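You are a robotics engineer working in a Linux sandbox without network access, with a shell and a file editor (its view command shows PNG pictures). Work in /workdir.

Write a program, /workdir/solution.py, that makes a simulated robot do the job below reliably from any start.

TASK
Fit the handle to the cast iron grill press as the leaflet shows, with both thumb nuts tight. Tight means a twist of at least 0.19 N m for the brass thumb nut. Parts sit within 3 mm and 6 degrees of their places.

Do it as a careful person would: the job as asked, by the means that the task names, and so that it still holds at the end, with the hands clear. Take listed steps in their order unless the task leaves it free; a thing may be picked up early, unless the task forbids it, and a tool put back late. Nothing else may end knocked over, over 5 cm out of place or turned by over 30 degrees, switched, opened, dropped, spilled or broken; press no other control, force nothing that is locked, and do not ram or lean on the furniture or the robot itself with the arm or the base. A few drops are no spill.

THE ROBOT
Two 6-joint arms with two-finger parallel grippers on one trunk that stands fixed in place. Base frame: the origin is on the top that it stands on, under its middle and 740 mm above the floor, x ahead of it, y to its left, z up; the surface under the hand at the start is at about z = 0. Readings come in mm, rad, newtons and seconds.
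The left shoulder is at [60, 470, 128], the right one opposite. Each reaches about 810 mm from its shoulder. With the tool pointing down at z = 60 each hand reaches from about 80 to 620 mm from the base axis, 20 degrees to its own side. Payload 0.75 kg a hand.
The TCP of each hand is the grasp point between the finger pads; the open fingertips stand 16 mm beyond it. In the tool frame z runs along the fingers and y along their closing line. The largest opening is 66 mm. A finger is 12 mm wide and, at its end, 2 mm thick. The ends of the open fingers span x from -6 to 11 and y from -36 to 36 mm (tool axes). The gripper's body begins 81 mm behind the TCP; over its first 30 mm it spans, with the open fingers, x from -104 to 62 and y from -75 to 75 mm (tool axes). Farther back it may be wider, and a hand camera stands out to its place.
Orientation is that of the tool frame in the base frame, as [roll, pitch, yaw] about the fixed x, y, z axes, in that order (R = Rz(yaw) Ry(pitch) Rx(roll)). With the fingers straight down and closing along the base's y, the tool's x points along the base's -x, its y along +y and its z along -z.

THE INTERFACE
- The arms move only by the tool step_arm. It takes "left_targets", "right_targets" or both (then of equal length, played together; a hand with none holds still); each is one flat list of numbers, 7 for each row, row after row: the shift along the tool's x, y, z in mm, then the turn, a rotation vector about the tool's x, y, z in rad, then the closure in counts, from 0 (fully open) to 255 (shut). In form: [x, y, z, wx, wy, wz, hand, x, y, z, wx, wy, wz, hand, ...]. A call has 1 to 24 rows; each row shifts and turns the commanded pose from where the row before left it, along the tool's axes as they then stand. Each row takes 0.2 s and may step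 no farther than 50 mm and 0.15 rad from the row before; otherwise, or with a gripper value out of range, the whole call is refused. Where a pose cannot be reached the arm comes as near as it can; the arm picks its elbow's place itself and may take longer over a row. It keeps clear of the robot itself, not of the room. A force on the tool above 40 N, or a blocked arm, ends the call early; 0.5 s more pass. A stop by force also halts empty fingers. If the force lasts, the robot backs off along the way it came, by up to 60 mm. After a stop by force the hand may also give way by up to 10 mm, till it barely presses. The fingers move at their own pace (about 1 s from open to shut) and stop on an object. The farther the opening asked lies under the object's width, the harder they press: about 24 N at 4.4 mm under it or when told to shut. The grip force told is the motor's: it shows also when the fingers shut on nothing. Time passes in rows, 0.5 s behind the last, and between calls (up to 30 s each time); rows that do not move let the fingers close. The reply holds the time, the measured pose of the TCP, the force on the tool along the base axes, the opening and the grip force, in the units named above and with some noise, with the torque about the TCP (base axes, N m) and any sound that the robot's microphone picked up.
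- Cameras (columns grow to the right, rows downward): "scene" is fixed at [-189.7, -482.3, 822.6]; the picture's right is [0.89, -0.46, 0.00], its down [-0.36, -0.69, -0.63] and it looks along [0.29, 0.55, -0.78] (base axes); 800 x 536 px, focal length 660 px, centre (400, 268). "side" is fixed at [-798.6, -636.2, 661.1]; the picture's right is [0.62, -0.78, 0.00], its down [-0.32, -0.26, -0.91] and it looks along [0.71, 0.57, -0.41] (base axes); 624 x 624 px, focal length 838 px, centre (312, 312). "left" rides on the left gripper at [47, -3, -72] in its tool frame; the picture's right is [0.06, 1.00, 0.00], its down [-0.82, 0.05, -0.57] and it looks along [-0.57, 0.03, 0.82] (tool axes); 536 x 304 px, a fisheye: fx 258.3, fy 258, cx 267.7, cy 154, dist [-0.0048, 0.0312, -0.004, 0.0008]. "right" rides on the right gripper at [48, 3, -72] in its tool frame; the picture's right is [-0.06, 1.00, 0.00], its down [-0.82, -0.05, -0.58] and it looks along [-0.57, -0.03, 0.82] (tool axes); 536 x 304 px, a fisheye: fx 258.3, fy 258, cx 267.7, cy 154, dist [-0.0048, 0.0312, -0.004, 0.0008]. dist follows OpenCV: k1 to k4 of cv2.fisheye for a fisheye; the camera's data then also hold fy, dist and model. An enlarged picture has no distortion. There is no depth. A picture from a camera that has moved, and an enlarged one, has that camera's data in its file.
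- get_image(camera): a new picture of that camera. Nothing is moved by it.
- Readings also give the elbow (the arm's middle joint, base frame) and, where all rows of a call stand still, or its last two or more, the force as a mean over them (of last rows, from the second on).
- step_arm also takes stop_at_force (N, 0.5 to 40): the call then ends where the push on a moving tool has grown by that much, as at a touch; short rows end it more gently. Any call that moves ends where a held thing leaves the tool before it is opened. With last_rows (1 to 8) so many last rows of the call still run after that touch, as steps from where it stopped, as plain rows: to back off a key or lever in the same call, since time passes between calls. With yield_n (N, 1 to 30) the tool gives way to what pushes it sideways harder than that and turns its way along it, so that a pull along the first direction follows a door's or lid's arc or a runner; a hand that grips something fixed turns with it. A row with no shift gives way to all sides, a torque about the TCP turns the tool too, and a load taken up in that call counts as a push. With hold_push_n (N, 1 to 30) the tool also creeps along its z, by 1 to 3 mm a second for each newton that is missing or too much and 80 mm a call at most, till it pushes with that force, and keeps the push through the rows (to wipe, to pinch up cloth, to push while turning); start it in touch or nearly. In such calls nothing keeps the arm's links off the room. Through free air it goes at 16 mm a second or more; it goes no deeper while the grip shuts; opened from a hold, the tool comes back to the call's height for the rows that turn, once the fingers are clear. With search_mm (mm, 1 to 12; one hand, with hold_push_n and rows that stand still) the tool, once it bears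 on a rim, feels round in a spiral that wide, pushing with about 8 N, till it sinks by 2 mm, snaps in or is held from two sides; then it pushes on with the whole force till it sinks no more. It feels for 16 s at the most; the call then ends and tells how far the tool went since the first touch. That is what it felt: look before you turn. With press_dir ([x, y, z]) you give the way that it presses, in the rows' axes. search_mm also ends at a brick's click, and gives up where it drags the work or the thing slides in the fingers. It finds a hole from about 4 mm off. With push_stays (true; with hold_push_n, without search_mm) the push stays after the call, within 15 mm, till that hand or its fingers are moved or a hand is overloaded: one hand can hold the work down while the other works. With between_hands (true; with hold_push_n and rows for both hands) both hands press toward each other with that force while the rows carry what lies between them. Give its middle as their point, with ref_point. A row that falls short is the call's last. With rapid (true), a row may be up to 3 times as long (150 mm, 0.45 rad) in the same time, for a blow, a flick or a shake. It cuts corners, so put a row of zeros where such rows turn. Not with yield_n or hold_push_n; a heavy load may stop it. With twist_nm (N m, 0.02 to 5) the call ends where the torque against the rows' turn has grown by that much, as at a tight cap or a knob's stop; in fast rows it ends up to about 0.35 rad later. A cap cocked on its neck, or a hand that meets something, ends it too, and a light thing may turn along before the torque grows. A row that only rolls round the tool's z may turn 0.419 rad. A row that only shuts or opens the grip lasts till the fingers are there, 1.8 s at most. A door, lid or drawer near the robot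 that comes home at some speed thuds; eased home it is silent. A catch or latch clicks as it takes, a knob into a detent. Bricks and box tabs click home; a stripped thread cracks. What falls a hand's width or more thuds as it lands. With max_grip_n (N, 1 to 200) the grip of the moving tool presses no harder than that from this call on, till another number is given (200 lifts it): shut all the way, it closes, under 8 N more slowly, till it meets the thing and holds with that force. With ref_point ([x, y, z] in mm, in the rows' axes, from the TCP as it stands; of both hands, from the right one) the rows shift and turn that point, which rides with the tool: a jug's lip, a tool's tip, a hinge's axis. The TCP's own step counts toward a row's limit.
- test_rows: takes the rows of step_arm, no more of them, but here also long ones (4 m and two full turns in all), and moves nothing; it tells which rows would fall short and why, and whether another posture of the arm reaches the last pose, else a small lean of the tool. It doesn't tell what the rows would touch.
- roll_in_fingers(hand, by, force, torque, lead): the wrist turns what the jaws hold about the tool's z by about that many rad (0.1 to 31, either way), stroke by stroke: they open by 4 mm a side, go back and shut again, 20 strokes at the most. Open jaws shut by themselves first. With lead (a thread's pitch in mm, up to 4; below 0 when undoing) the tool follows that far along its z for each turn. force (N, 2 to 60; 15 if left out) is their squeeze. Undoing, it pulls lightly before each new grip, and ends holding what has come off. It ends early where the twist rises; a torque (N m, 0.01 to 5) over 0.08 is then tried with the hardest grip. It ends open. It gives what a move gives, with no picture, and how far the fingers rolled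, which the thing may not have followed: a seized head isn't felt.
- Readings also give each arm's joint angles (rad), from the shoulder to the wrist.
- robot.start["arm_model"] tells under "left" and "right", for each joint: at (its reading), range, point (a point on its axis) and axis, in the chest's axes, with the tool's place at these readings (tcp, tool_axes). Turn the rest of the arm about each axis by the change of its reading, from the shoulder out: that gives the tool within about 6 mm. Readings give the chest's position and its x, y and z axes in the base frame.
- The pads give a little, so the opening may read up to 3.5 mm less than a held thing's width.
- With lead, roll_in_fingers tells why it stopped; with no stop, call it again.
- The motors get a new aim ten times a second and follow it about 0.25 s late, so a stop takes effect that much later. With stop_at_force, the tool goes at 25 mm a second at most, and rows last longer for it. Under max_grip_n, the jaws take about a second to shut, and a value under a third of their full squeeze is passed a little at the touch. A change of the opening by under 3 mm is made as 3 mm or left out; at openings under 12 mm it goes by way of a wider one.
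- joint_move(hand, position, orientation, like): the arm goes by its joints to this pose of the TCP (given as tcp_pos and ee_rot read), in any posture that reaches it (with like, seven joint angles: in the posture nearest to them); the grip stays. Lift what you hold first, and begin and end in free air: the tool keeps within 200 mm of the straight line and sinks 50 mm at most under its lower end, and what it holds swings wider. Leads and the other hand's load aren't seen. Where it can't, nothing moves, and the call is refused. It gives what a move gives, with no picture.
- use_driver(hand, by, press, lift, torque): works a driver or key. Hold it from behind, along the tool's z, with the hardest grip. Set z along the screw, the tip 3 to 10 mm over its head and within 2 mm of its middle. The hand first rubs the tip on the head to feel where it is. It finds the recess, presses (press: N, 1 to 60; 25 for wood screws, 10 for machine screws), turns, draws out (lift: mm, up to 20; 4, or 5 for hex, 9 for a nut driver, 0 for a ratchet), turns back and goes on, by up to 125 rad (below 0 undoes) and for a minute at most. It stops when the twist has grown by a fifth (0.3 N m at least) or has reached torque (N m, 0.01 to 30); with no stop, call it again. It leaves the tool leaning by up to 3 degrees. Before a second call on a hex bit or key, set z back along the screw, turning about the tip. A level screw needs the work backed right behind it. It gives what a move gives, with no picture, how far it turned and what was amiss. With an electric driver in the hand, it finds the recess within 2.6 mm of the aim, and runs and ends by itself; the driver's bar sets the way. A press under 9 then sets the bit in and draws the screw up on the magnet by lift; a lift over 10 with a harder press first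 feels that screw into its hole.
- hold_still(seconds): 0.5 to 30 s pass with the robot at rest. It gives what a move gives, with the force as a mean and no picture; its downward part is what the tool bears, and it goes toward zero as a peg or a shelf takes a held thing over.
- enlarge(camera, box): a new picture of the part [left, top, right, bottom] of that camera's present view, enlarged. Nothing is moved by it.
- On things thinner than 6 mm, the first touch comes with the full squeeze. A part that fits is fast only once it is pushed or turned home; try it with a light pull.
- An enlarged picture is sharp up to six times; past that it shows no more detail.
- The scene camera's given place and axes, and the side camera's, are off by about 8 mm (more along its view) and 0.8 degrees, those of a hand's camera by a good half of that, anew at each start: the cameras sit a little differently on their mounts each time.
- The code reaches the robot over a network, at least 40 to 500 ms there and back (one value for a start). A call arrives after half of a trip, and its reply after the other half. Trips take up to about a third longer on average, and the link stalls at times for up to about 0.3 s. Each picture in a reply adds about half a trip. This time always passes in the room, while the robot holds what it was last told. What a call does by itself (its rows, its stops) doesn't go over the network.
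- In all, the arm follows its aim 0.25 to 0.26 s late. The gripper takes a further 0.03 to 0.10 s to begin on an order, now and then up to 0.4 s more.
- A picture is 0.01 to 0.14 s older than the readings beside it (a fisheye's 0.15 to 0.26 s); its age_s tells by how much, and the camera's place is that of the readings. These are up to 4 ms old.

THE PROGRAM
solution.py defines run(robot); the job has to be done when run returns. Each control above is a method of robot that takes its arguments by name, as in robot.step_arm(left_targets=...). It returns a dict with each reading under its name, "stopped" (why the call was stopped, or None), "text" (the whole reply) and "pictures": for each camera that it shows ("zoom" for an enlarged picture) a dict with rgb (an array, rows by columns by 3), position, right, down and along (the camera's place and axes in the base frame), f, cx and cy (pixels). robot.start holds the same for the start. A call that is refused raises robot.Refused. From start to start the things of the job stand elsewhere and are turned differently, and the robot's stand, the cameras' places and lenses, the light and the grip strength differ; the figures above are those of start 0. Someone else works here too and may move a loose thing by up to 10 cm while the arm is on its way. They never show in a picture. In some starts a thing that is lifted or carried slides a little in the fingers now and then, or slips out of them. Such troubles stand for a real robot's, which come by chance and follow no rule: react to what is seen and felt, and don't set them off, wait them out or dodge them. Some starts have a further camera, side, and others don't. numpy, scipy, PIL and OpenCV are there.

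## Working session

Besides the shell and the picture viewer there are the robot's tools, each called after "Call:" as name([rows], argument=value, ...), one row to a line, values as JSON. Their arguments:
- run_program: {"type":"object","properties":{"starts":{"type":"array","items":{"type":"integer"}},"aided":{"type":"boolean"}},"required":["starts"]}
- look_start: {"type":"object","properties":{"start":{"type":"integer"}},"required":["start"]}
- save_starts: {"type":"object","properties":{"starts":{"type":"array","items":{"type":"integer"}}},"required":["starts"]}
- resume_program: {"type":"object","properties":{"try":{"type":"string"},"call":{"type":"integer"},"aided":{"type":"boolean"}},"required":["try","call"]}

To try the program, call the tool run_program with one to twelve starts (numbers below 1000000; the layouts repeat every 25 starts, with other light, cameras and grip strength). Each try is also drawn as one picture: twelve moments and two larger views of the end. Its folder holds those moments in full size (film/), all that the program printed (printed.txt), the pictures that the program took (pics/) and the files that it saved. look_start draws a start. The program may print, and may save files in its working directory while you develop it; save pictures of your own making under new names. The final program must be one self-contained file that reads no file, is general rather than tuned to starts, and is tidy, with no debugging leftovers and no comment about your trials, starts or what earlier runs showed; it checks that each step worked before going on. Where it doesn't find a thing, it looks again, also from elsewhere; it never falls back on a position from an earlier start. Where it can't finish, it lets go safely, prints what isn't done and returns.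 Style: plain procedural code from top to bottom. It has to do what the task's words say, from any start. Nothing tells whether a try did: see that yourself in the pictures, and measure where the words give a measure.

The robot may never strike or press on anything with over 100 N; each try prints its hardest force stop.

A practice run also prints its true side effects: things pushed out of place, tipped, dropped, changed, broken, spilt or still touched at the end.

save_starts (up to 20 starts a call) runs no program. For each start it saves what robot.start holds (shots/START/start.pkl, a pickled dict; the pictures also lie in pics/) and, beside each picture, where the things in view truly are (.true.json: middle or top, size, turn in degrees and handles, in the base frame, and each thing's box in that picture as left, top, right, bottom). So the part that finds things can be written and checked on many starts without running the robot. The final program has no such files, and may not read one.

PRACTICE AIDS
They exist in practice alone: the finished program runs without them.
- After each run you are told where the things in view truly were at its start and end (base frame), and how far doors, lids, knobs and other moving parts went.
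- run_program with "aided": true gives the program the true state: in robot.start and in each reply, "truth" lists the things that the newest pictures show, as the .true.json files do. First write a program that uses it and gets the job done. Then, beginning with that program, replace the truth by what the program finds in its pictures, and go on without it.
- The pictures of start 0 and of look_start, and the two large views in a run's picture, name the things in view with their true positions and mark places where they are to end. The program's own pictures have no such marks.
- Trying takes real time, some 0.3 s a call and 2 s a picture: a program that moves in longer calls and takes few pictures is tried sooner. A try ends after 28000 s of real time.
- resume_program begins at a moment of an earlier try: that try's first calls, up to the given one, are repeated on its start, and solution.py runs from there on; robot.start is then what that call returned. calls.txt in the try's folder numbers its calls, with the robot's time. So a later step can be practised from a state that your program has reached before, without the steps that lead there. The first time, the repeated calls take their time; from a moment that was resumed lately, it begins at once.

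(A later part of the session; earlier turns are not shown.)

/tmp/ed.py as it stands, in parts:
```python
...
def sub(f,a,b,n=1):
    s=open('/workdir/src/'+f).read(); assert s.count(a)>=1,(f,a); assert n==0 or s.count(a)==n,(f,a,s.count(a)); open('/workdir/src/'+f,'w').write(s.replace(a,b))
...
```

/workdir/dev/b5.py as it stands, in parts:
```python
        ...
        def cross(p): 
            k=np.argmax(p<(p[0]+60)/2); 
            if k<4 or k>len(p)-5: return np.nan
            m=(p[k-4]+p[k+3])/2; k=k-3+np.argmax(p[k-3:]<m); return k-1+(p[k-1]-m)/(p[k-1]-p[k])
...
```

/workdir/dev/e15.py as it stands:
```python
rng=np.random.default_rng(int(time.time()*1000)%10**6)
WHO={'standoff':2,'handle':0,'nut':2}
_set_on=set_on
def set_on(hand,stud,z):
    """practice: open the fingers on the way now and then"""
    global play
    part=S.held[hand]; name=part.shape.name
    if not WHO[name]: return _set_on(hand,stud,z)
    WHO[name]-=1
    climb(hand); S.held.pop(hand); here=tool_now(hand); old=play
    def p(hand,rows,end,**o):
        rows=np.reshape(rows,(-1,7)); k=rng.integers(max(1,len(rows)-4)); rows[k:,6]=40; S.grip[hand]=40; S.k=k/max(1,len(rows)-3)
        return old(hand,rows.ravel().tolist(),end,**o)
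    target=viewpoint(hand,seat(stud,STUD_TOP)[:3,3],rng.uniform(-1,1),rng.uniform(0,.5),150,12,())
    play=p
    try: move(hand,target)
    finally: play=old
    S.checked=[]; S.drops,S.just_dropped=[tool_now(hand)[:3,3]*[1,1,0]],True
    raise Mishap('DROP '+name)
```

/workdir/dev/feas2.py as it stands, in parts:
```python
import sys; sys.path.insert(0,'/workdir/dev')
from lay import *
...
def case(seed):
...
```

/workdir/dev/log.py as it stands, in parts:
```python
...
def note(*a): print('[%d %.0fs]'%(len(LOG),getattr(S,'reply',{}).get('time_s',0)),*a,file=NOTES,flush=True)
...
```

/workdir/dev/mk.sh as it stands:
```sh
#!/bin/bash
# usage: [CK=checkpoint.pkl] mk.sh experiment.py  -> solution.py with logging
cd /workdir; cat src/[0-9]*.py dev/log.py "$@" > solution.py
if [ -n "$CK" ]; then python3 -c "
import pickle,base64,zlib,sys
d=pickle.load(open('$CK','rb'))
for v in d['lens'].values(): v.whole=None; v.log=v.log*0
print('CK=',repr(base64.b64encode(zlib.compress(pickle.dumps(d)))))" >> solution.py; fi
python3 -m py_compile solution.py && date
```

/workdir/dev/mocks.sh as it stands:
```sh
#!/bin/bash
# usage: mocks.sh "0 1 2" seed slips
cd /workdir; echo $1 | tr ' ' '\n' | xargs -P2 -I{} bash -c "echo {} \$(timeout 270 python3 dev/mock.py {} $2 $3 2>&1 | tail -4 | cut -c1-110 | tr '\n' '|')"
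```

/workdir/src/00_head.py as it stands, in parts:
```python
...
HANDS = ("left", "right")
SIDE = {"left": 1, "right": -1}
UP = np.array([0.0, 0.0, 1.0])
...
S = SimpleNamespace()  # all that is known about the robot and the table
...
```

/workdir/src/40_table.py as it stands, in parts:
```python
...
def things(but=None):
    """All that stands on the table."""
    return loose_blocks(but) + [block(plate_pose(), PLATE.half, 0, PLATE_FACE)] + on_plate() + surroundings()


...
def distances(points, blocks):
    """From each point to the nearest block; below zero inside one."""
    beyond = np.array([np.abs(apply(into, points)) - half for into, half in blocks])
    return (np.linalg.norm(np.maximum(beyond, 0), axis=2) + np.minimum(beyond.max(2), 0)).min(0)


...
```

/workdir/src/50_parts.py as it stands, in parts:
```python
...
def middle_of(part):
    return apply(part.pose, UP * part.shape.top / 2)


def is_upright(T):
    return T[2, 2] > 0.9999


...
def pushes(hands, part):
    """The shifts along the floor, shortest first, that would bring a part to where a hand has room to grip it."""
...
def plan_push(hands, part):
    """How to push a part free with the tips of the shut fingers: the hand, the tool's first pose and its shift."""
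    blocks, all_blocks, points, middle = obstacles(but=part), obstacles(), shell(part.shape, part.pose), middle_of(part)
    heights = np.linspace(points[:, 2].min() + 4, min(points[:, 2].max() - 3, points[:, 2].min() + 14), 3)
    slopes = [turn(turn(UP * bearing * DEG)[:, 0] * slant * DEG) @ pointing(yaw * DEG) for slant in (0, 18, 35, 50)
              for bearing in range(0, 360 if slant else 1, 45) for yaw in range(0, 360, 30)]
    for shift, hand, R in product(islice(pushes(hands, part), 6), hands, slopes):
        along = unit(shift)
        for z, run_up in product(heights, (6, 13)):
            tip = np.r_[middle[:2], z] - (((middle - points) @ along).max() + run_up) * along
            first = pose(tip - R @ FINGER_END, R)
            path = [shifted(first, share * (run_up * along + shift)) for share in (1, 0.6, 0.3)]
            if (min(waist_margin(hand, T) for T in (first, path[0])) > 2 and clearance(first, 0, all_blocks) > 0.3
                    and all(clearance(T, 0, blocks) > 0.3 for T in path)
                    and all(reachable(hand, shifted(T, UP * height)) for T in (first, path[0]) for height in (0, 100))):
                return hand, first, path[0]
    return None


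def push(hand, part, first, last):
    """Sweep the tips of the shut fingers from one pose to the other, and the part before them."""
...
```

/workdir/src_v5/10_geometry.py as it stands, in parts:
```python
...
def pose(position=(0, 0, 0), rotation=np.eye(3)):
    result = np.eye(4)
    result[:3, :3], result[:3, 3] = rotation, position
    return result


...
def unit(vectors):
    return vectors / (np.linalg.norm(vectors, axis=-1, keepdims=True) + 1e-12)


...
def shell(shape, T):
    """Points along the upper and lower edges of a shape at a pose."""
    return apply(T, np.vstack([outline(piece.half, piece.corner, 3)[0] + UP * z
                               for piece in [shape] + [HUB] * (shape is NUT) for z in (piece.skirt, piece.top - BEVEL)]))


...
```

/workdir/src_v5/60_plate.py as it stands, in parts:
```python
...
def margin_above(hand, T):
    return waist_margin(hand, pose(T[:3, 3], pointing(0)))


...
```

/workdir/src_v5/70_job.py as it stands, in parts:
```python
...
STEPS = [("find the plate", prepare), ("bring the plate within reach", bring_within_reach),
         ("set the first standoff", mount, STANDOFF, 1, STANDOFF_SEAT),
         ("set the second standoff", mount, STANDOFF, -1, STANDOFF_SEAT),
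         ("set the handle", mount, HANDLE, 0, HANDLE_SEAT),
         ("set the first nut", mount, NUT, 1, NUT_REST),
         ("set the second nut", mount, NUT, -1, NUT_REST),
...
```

View /tmp/m.png

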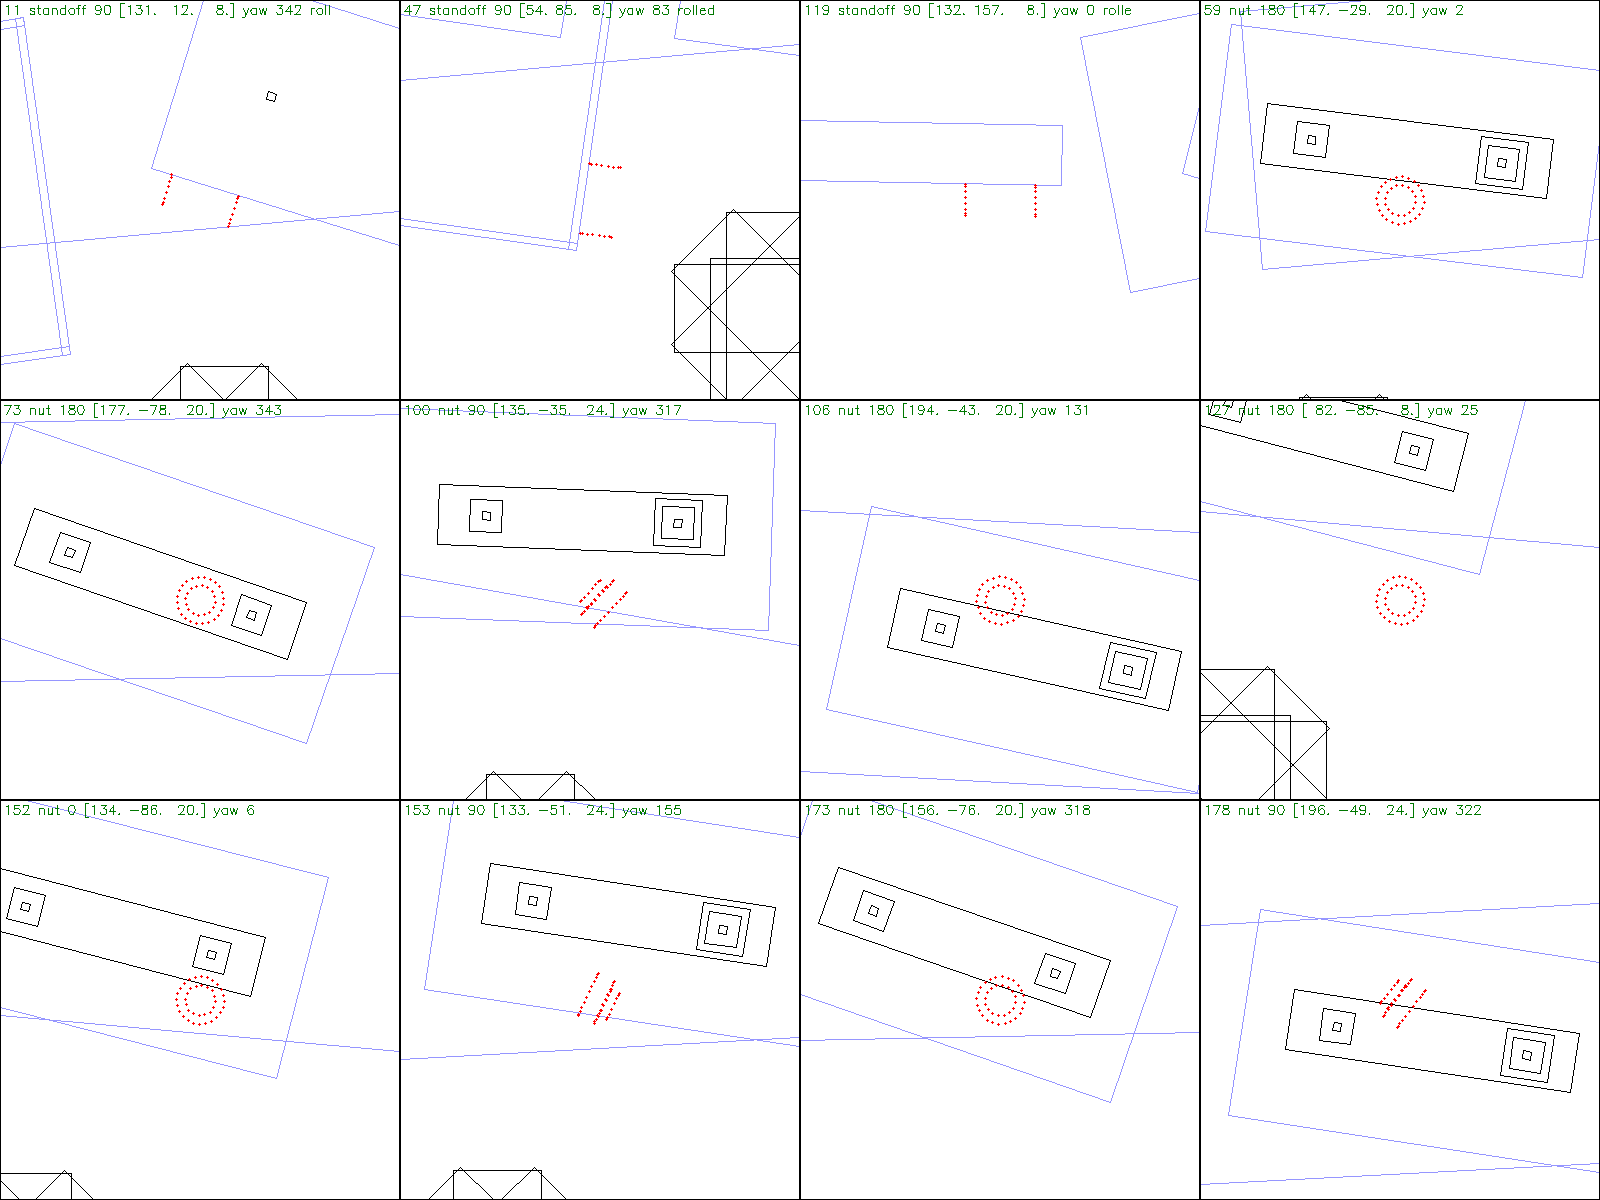

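```bash
cd /workdir && cat > /tmp/p.py <<'E'
import sys; sys.path.insert(0,'/workdir/dev')
from ed import *
sub('50_parts.py','''    for shift, hand, R in product(islice(pushes(hands, part), 6), hands, slopes):
        along = unit(shift)
''','''    for aside, shift, hand, R in product((0, 5, -5), islice(pushes(hands, part), 6), hands, slopes):
        along = unit(shift)
''')
sub('50_parts.py','''            tip = np.r_[middle[:2], z] - (((middle - points) @ along).max() + run_up) * along
''','''            tip = np.r_[middle[:2], z] - (((middle - points) @ along).max() + run_up) * along + aside * np.cross(UP, along)
''')
E
python3 /tmp/p.py; (python3 dev/feas2.py "[11,47,119,59,100]" > /tmp/a.txt 2>&1 & python3 dev/feas2.py "[106,127,152,153,178]" > /tmp/b.txt 2>&1; wait); cat /tmp/a.txt /tmp/b.txt
cat > /tmp/q.py <<'E'
import sys; sys.path.insert(0,'/workdir/dev')
from feas2 import *
for seed in (11,47,119,100,127,153):
    part,goal,txt=case(seed); side=middle_of(part)[1]; hands=sorted((h for h in HANDS if SIDE[h]*side>-140),key=lambda h:-SIDE[h]*side)
    print(txt,[s[:2].round().tolist() for s in pushes(hands,part)], [round(margin_above(h,part.pose)) for h in hands])
E
python3 /tmp/q.py
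```

```text
11 standoff 90 [131.  12.   8.] yaw 342 rolled ['FAIL'] 28
47 standoff 90 [54. 85.  8.] yaw 83 rolled ['l -3.1  [-7. 27.] ->90', 'direct l 1.5 [ 90. -45.]'] 21
119 standoff 90 [132. 157.   8.] yaw 0 rolled ['l -4.3 end [180. -15.] ->90', 'direct l 1.6 [-90. -52.]'] 23
59 nut 180 [147. -29.  20.] yaw 2  ['FAIL'] 39
100 nut 90 [135. -35.  24.] yaw 317  ['FAIL'] 21
106 nut 180 [194. -43.  20.] yaw 131  ['FAIL'] 61
127 nut 180 [ 82. -85.   8.] yaw 25  ['FAIL'] 22
152 nut 0 [134. -86.  20.] yaw 6  ['FAIL'] 46
153 nut 90 [133. -51.  24.] yaw 155  ['FAIL'] 29
178 nut 90 [196. -49.  24.] yaw 322  ['FAIL'] 46
11 standoff 90 [131.  12.   8.] yaw 342 rolled [[-14.0, 5.0], [-14.0, 27.0], [15.0, 48.0], [-23.0, 44.0]] [-31, -45]
47 standoff 90 [54. 85.  8.] yaw 83 rolled [[18.0, -24.0], [31.0, -40.0]] [-116, -158]
119 standoff 90 [132. 157.   8.] yaw 0 rolled [[-15.0, 0.0], [-11.0, 11.0], [-11.0, -11.0], [-30.0, 0.0], [-21.0, 21.0], [-21.0, -21.0], [-50.0, 0.0], [-35.0, 36.0], [-36.0, -35.0], [-75.0, 1.0], [-53.0, 53.0], [-53.0, -53.0]] [0]
100 nut 90 [135. -35.  24.] yaw 317  [[3.0, -75.0]] [-27, -41]
127 nut 180 [ 82. -85.   8.] yaw 25  [[-17.0, -47.0], [-26.0, -70.0]] [-71, -112]
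153 nut 90 [133. -51.  24.] yaw 155  [[32.0, 68.0], [-25.0, 71.0]] [-31, -59]
```

```bash
cd /workdir && cat > /tmp/p.py <<'E'
import sys; sys.path.insert(0,'/workdir/dev')
from ed import *
sub('50_parts.py','''    for aside, shift, hand, R in product((0, 5, -5), islice(pushes(hands, part), 6), hands, slopes):''','''    for shift, hand, R in product(islice(pushes(hands, part), 8), hands, slopes):''')
sub('50_parts.py',''' + aside * np.cross(UP, along)
''','''
''')
E
python3 /tmp/p.py; dev/mk.sh dev/e13.py; cat dev/e13.py; sed -n 1,200p dev/mock.py | cut -c1-220 | head -120
```

```text
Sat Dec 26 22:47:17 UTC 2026
_persist=persist; _begin=begin; ALL=list(STEPS)
def persist(step,*a):
    import traceback
    try: _persist(step,*a)
    except Unfinished: raise
    except Exception:
        note(traceback.format_exc()); save(); raise
    for k,s in enumerate(ALL):
        if s[1] is step and s[2:]==a: S.next=k+1; checkpoint('prep reach s1 s2 h n1 n2 t1 t2'.split()[k])
    if step is park: save()
def begin(robot):
    if 'arm_model' in robot.start and robot.start['time_s']<1: return _begin(robot)
    restore(robot); del STEPS[:S.next]
"""A stand-in robot with ideal motion and stale pictures: catches crashes and endless loops before a real try."""
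import sys,pickle,json,glob,os,numpy as np
from scipy.spatial.transform import Rotation as Rot
D='/tmp/mock/'+'_'.join(sys.argv[1:]); os.makedirs(D,exist_ok=True); os.chdir(D)
G={}; exec(compile(open('/workdir/solution.py').read(),'solution.py','exec'),G)
sys.path.insert(0,'/workdir/dev'); from truths import truths
class Robot:
    class Refused(Exception): pass
    def __init__(s,n):
        s.start=pickle.load(open(f'/workdir/shots/{n}/start.pkl','rb')); s.start['truth']=truths(n); s.r={k:v for k,v in s.start.items() if k!='pictures'}; s.n=0
        s.T={h:G['pose'](s.start[h+'_tcp_pos'],Rot.from_euler('xyz',s.start[h+'_ee_rot']).as_matrix()) for h in G['HANDS']}
    def out(s,**k):
        s.n+=1; r=dict(s.r,text='',stopped=None,pictures={},**k); return r
    def step_arm(s,**k):
        for h in G['HANDS']:
            rows=np.reshape(k.get(h+'_targets',[]),(-1,7)); assert len(rows)<=24
            for row in rows:
                assert np.linalg.norm(row[:3])<=50 and (np.linalg.norm(row[3:6])<=0.15 or (abs(row[3:5]).max()<1e-9 and abs(row[5])<=.419)) and 0<=row[6]<=255,row
                s.T[h]=s.T[h]@G['pose'](row[:3],G['turn'](row[3:6])); s.r[h+'_finger_gap']=66*(1-row[6]/255)
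                q=np.array(s.r[h+'_joint angles'])[G['JOINTS']]; q,e=G['solve_joints'](h,s.T[h],q,true=False)
                if e>1 or q[0]>1.338 or abs(q[5])>3.05: 
                    print('mock: out of reach',h,q.round(2),round(e,1)); s.bad=s.__dict__.get('bad',0)+1; assert s.bad<8
                s.r[h+'_joint angles']=list(np.insert(q,2,0))
            if len(rows):
                T=G['forward'](h,q-G['lag_at'](h,q)[0])[0]; s.r[h+'_tcp_pos']=list(T[:3,3]); s.r[h+'_ee_rot']=list(Rot.from_matrix(T[:3,:3]).as_euler('xyz'))
        r=s.out()
        if 'twist_nm' in k and (k['twist_nm']>.2 or len(rows)>20): r.update(text='the torque grew',stopped='x')
        return r
    def pic(s,c):
        p=dict(s.start['pictures'][c])
        if c in s.T: T=G['pose'](s.r[c+'_tcp_pos'],Rot.from_euler('xyz',s.r[c+'_ee_rot']).as_matrix())@G['S'].mount[c]; p.update(position=T[:3,3],right=T[:3,0],down=T[:3,1],along=T[:3,2])
        return p
    def get_image(s,camera): return dict(text='',stopped=None,pictures={camera:s.pic(camera)},truth=s.start['truth'])
    def enlarge(s,camera,box): return dict(text='',stopped=None,pictures={'zoom':s.pic(camera)},truth=s.start['truth'])
    def joint_move(s,hand,position,orientation,like):
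        s.T[hand]=G['pose'](position,Rot.from_euler('xyz',orientation).as_matrix()); return s.step_arm(**{hand+'_targets':[0]*6+[255*(1-min(66,s.r[hand+'_finger_gap'])/66)]})
    def __getattr__(s,name): return lambda **k:s.out()
import types
_fit=G['fit_edges']
def fit(*a,**k):
    f=_fit(*a,**k); return types.SimpleNamespace(x=np.array(a[4],float),spread=np.array(a[5]),share=1,count=99,surprise=0)
G['fit_edges']=fit
_spot=G['spot_plate']
G['spot_plate']=lambda v:_spot(v) if v.hand is None else [G['S'].state[38:].copy()]
TR=truths(int(sys.argv[1])); NS=types.SimpleNamespace; S=G['S']; UP=G['UP']; import time
rng=np.random.default_rng(int(sys.argv[2]) if len(sys.argv)>2 else 0); SLIPS=[int(sys.argv[3]) if len(sys.argv)>3 else 0]
W=[NS(shape=sh,pose=G['flat_pose'](*t['centre'][:2],np.radians(t['yaw'])*(sh is G['HANDLE']),4)) for t in TR for sh in (G['NUT'],G['STANDOFF'],G['HANDLE']) if sh.name in t['name'] and 'tray' not in t['name']]
mid=G['middle_of']
def search(view,shape,centre,half,_s=G['search']):
    if view.hand is None: return _s(view,shape,centre,half)
    if shape.name=='tray': return [(0.9,G['flat_pose'](*t['centre'][:2],np.radians(t['yaw']))) for t in TR if 'tray' in t['name'] and t['size'][0]==2*shape.half[0]]
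    return [(0.9,p.pose) for p in W if p.shape is shape and p.pose[2,2]>0.99]
G['search']=search
G['suspects']=lambda shape,centre:[mid(p) for p in W if p.shape is shape and np.abs(mid(p)-centre).max()<200][::-1]
def fit_fallen(views,shape,place):
    c=[p for p in W if p.shape is shape and np.linalg.norm(mid(p)-place)<22]
    return NS(pose=c[0].pose,merit=100) if c and views else NS(pose=np.eye(4),merit=0)
G['fit_fallen']=fit_fallen
def fall(shape,near):
    for _ in range(500):
        tilt=rng.choice({'nut':[0,90,90,180,180],'standoff':[0,90,90,90,58],'handle':[0,0,20]}[shape.name])
        xy=near[:2]+rng.normal(0,30,2); T=G['pose'](G['floor_under'](np.r_[xy,0]))@G['lying'](shape,tilt,rng.uniform(0,7)); pts=G['shell'](shape,T)
        blocks=G['things']()+[G['block'](p.pose,p.shape.half,0,p.shape.top) for p in W]
        if G['distances'](pts,blocks).min()>-0.3: break
    W.append(NS(shape=shape,pose=T)); G['note']('FELL',shape.name,tilt,mid(W[-1]),round(G['yaw_of'](T)*57))
_pick=G['pick']
def pick(hand,part,way):
    _pick(hand,part,way); k=int(np.argmin([np.linalg.norm(mid(p)-mid(part)) for p in W])); W.pop(k)
    if SLIPS[0] and rng.random()<0.5:
        SLIPS[0]-=1; s=rng.random(); near=mid(part)*s+(1-s)*G['plate_pose']()[:3,3]; S.held.pop(hand); S.checked=[]; S.drops,S.just_dropped=[near*[1,1,0]],True; fall(part.shape,near); raise G['Mishap']('slipped')
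G['pick']=pick
_put=G['put_down']
def put(hand,goal):
    sh=S.held[hand].shape; _put(hand,goal); W.append(NS(shape=sh,pose=goal))
G['put_down']=put
G['is_on']=lambda *a:False
def timed(name):
    f=G[name]
    def g(*a,**k):
        t=time.time()
        try: return f(*a,**k)
        finally:
            if time.time()-t>8: G['note']('SLOW',name,round(time.time()-t))
    G[name]=g
timed('plan'); timed('plan_aside')
def leaflet(views):
    L=[t for t in TR if 'leaflet' in t['name']][0]; b=np.radians(L['yaw']+90)
    return G['flat_pose'](L['centre'][0]-96.5/np.cos(b),L['centre'][1],b),235
G['find_leaflet']=leaflet
G['holds']=lambda *a:True
_pull=G['pull']
def pull(stud,length):
    p=dict(G['pulls'](G['S'].state[38:].copy(),stud,G['loose_blocks']()+G['surroundings']()))[length]; _pull(stud,length); G['S'].state[38:]=p
G['pull']=pull
r=Robot(int(sys.argv[1])); G['run'](r); print('mock ran to its end after',r.n,'moves')
```

```bash
cd /workdir && dev/mocks.sh "4 0" 1 0; dev/mocks.sh "7 12" 2 1
```

```text
0 The handle is fitted and both nuts are tight.|mock ran to its end after 288 moves|
4 The handle is fitted and both nuts are tight.|mock ran to its end after 342 moves|
12 The handle is fitted and both nuts are tight.|mock ran to its end after 312 moves|
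7 The handle is fitted and both nuts are tight.|mock ran to its end after 287 moves|
```

```bash
cd /workdir && sed -i "s/^WHO=.*/WHO={'standoff':2,'handle':1,'nut':0}/" dev/e15.py && cat > dev/e17.py <<'E'

del STEPS[5:]; ALL=list(STEPS)
_find=find; WEDGED=[0]
def find(shape):
    """practice: push a freshly fallen, lying part against the nearest wall"""
    global pushes
    fresh=S.just_dropped
    part=_find(shape)
    if not fresh or is_upright(part.pose): return part
    blocks=things(but=part); pts=shell(shape,part.pose); level=min(part.pose[:3,:2].T,key=lambda a:abs(a[2])); c=[]
    for sg in (1,-1):
        d=sg*unit(level*[1,1,0]); L=next((l for l in range(0,90,2) if distances(pts+d*l,blocks).min()<1),None)
        if L is not None: c.append((L,sg,d*L))
    note('WEDGE',[x[0] for x in c])
    if not c or min(c)[0]<3: return part
    side=middle_of(part)[1]; hands=sorted((h for h in HANDS if SIDE[h]*side>-140),key=lambda h:-SIDE[h]*side)
    old=pushes; pushes=lambda h,p:iter([x[2] for x in sorted(c)])
    try: sw=plan_push(hands,part)
    finally: pushes=old
    if not sw: note('no wedge'); return part
    push(sw[0],part,*sw[1:])
    return _find(shape)
E
dev/mk.sh dev/e13.py dev/e15.py dev/e17.py; cat dev/log.py | cut -c1-200; sed -i 's/^G\[.is_on.\]=lambda \*a:False/G["is_on"]=lambda *a:False/' dev/mock.py
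```

```text
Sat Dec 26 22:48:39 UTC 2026


# ---------------------------------------------------------------- development only
import pickle, time
np.set_printoptions(precision=2,suppress=True,linewidth=170)
ODD=set(); LOG=[]; NOTES=open('notes.txt','w')
def note(*a): print('[%d %.0fs]'%(len(LOG),getattr(S,'reply',{}).get('time_s',0)),*a,file=NOTES,flush=True)
import faulthandler
WATCH=open('watchdog.txt','w')
_call=call
T0=time.time(); LIMIT=6000
faulthandler.dump_traceback_later(200,exit=True,file=WATCH)
def call(name,**k):
    if time.time()-T0>LIMIT or len(LOG)>2500:
        save(); raise SystemError('watchdog: too long')
    faulthandler.dump_traceback_later(300,exit=True,file=WATCH)
    r=_call(name,**k)
    LOG.append(dict(n=len(LOG)+1,name=name,args=k,cmd={h:S.command[h].copy() for h in HANDS},state=S.state.copy(),r={a:b for a,b in r.items() if a!='pictures'},last={a:b for a,b in S.reply.items() if 
    if 'truth' in r:
        S.truth=r['truth']
        for t in r['truth']:
            if 'tray' not in t['name'] and 'leaflet' not in t['name'] and -30<t['foot_top_z'][0]<30 and (t['tilt']>3 or t['foot_top_z'][0] not in(0,4,16)) and not S.held:
                key=(t['name'],tuple(t['centre']),t['tilt'])
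                if key not in ODD: ODD.add(key); note('   TRUTH',t['name'],t['centre'],'yaw',t['yaw'],'tilt',t['tilt'],t['foot_top_z'])
    extra=[l for l in r['text'].split('\n') if l and not l.startswith(('time_s','left_','right_','chest')) and 'joints allow' not in l and l!='taken' and 'times; it has' not in l and name!='test_rows'
    if (extra or r['stopped']) and 'torque grew' not in r['text']: note('   <%s>'%name,extra,r['stopped'])
    return r
def save():
    pickle.dump(dict(log=LOG,start={a:b for a,b in S.robot.start.items() if a!='pictures'},mount=S.mount,state=S.state),open('log.pkl','wb'))
def truth(name,things=None):
    return [t for t in (things or S.robot.start['truth']) if name in t['name'] and 'tray' not in t['name']]
import copyreg
copyreg.pickle(Shape,lambda s:(slice,(tuple(s),)))
def unslice(v):
    if isinstance(v,slice) and isinstance(v.stop,tuple): return ([s for s in (STANDOFF,HANDLE,NUT) if tuple(s)==v.stop]+[Shape(*v.stop)])[0]
    if isinstance(v,(list,tuple)) and not isinstance(v,Shape): return type(v)(map(unslice,v))
    if isinstance(v,dict): return {k:unslice(x) for k,x in v.items()}
    if isinstance(v,SimpleNamespace): return SimpleNamespace(**unslice(vars(v)))
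    return v
def checkpoint(name):
    note('CHECKPOINT',name,'call',len(LOG)+N0[0])
    pickle.dump({k:v for k,v in vars(S).items() if k not in('robot','reply')}|dict(n=len(LOG)+N0[0]),open('ck_%s.pkl'%name,'wb'))
N0=[0]
def restore(robot):
    import base64,zlib; S.reply=robot.start
    d=unslice(pickle.loads(zlib.decompress(base64.b64decode(CK)))); N0[0]=d.pop('n')
    vars(S).update(dict(retreat=None,drops=[],checked=[],just_dropped=False)|d); S.robot=robot; S.joints={}; take_readings(robot.start)
```

Call:
run_program(starts=[601,606,611,618], aided=true)

```text
start 601: the program ran to its end; ended at 1132 s after 458 calls; force stops 0; side effects: none; picture: runs/028_start601/film.png
truly, at the start (base frame, mm): grill press plate middle [193.0, -34.0, 44.0], turned -93.0 degrees; wooden press handle middle [128.0, 215.0, 15.0], turned 169.0 degrees; steel standoff middle [127.0, 126.0, 22.0], turned 118.0 degrees; steel standoff middle [230.0, 111.0, 18.0], turned -17.0 degrees; brass thumb nut middle [77.0, -226.0, 12.0], turned -66.0 degrees; brass thumb nut middle [122.0, -273.0, 12.0], turned 89.0 degrees; grill press leaflet middle [381.0, 2.0, 133.0], turned -87.0 degrees; press nut tray middle [135.0, -265.0, 7.0], turned -90.0 degrees; press handle tray middle [135.0, 185.0, 7.0], turned -90.0 degrees
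truly, at the end (base frame, mm): grill press plate middle [193.0, -34.0, 44.0], turned -93.0 degrees; wooden press handle middle [193.0, -35.0, 63.0], turned -93.0 degrees; steel standoff middle [190.0, -82.0, 34.0], turned 32.0 degrees; steel standoff middle [195.0, 14.0, 34.0], turned 126.0 degrees; brass thumb nut middle [77.0, -226.0, 12.0], turned -66.0 degrees; brass thumb nut middle [122.0, -273.0, 12.0], turned 89.0 degrees; press nut tray middle [135.0, -265.0, 7.0], turned -90.0 degrees; press handle tray middle [135.0, 186.0, 7.0], turned -90.0 degrees
The handle is fitted and both nuts are tight.

start 606: the program ran to its end; ended at 1957 s after 787 calls; force stops 0; side effects: none; picture: runs/028_start606/film.png
truly, at the start (base frame, mm): grill press plate middle [131.0, -61.0, 44.0], turned -84.0 degrees; wooden press handle middle [178.0, 204.0, 15.0], turned -91.0 degrees; steel standoff middle [131.0, 285.0, 22.0], turned 114.0 degrees; steel standoff middle [163.0, 81.0, 18.0], turned -33.0 degrees; brass thumb nut middle [169.0, -287.0, 12.0], turned -150.0 degrees; brass thumb nut middle [174.0, -216.0, 12.0], turned 128.0 degrees; grill press leaflet middle [352.0, -103.0, 133.0], turned -93.0 degrees; press handle tray middle [143.0, 204.0, 7.0], turned -91.0 degrees; press nut tray middle [129.0, -268.0, 7.0], turned -87.0 degrees
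truly, at the end (base frame, mm): grill press plate middle [166.0, -64.0, 44.0], turned -102.0 degrees; wooden press handle middle [166.0, -65.0, 63.0], turned -102.0 degrees; steel standoff middle [175.0, -18.0, 34.0], turned -25.0 degrees; steel standoff middle [156.0, -112.0, 34.0], turned -36.0 degrees; brass thumb nut middle [169.0, -287.0, 12.0], turned -150.0 degrees; brass thumb nut middle [174.0, -216.0, 12.0], turned 128.0 degrees; press nut tray middle [129.0, -268.0, 7.0], turned -87.0 degrees; press handle tray middle [144.0, 228.0, 7.0], turned -89.0 degrees; grill press leaflet middle [352.0, -103.0, 133.0], turned -93.0 degrees
The handle is fitted and both nuts are tight.

start 611: the program ran to its end; ended at 1315 s after 515 calls; force stops 0; side effects: none; picture: runs/028_start611/film.png
truly, at the start (base frame, mm): grill press plate middle [138.0, -72.0, 44.0], turned -97.0 degrees; wooden press handle middle [159.0, 187.0, 15.0], turned -82.0 degrees; steel standoff middle [93.0, 262.0, 22.0], turned 44.0 degrees; steel standoff middle [96.0, 105.0, 22.0], turned 128.0 degrees; brass thumb nut middle [114.0, -314.0, 12.0], turned 174.0 degrees; brass thumb nut middle [178.0, -293.0, 12.0], turned 108.0 degrees; grill press leaflet middle [374.0, -52.0, 133.0], turned -85.0 degrees; press nut tray middle [135.0, -265.0, 7.0], turned -90.0 degrees
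truly, at the end (base frame, mm): grill press plate middle [166.0, -64.0, 44.0], turned -105.0 degrees; wooden press handle middle [165.0, -64.0, 63.0], turned 75.0 degrees; steel standoff middle [178.0, -18.0, 34.0], turned 127.0 degrees; steel standoff middle [153.0, -111.0, 34.0], turned 180.0 degrees; brass thumb nut middle [114.0, -314.0, 12.0], turned 174.0 degrees; brass thumb nut middle [178.0, -293.0, 12.0], turned 108.0 degrees; press nut tray middle [135.0, -265.0, 7.0], turned -90.0 degrees; press handle tray middle [124.0, 183.0, 7.0], turned -82.0 degrees; grill press leaflet middle [374.0, -52.0, 133.0], turned -85.0 degrees
The handle is fitted and both nuts are tight.

start 618: the program ran to its end; ended at 878 s after 383 calls; force stops 0; side effects: none; picture: runs/028_start618/film.png
truly, at the start (base frame, mm): grill press plate middle [147.0, -53.0, 44.0], turned -113.0 degrees; wooden press handle middle [170.0, 185.0, 15.0], turned -90.0 degrees; steel standoff middle [120.0, 111.0, 22.0], turned -61.0 degrees; steel standoff middle [69.0, 269.0, 22.0], turned -100.0 degrees; brass thumb nut middle [165.0, -308.0, 12.0], turned 28.0 degrees; brass thumb nut middle [135.0, -231.0, 12.0], turned -137.0 degrees; press nut tray middle [155.0, -254.0, 7.0], turned -90.0 degrees; grill press leaflet middle [391.0, -105.0, 133.0], turned -84.0 degrees
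truly, at the end (base frame, mm): grill press plate middle [171.0, -51.0, 44.0], turned -101.0 degrees; wooden press handle middle [171.0, -50.0, 63.0], turned -101.0 degrees; steel standoff middle [161.0, -97.0, 34.0], turned 81.0 degrees; steel standoff middle [180.0, -4.0, 34.0], turned -57.0 degrees; brass thumb nut middle [165.0, -308.0, 12.0], turned 28.0 degrees; brass thumb nut middle [135.0, -231.0, 12.0], turned -137.0 degrees; press nut tray middle [155.0, -254.0, 7.0], turned -90.0 degrees; press handle tray middle [135.0, 186.0, 7.0], turned -90.0 degrees; grill press leaflet middle [391.0, -105.0, 133.0], turned -84.0 degrees
The handle is fitted and both nuts are tight.
```

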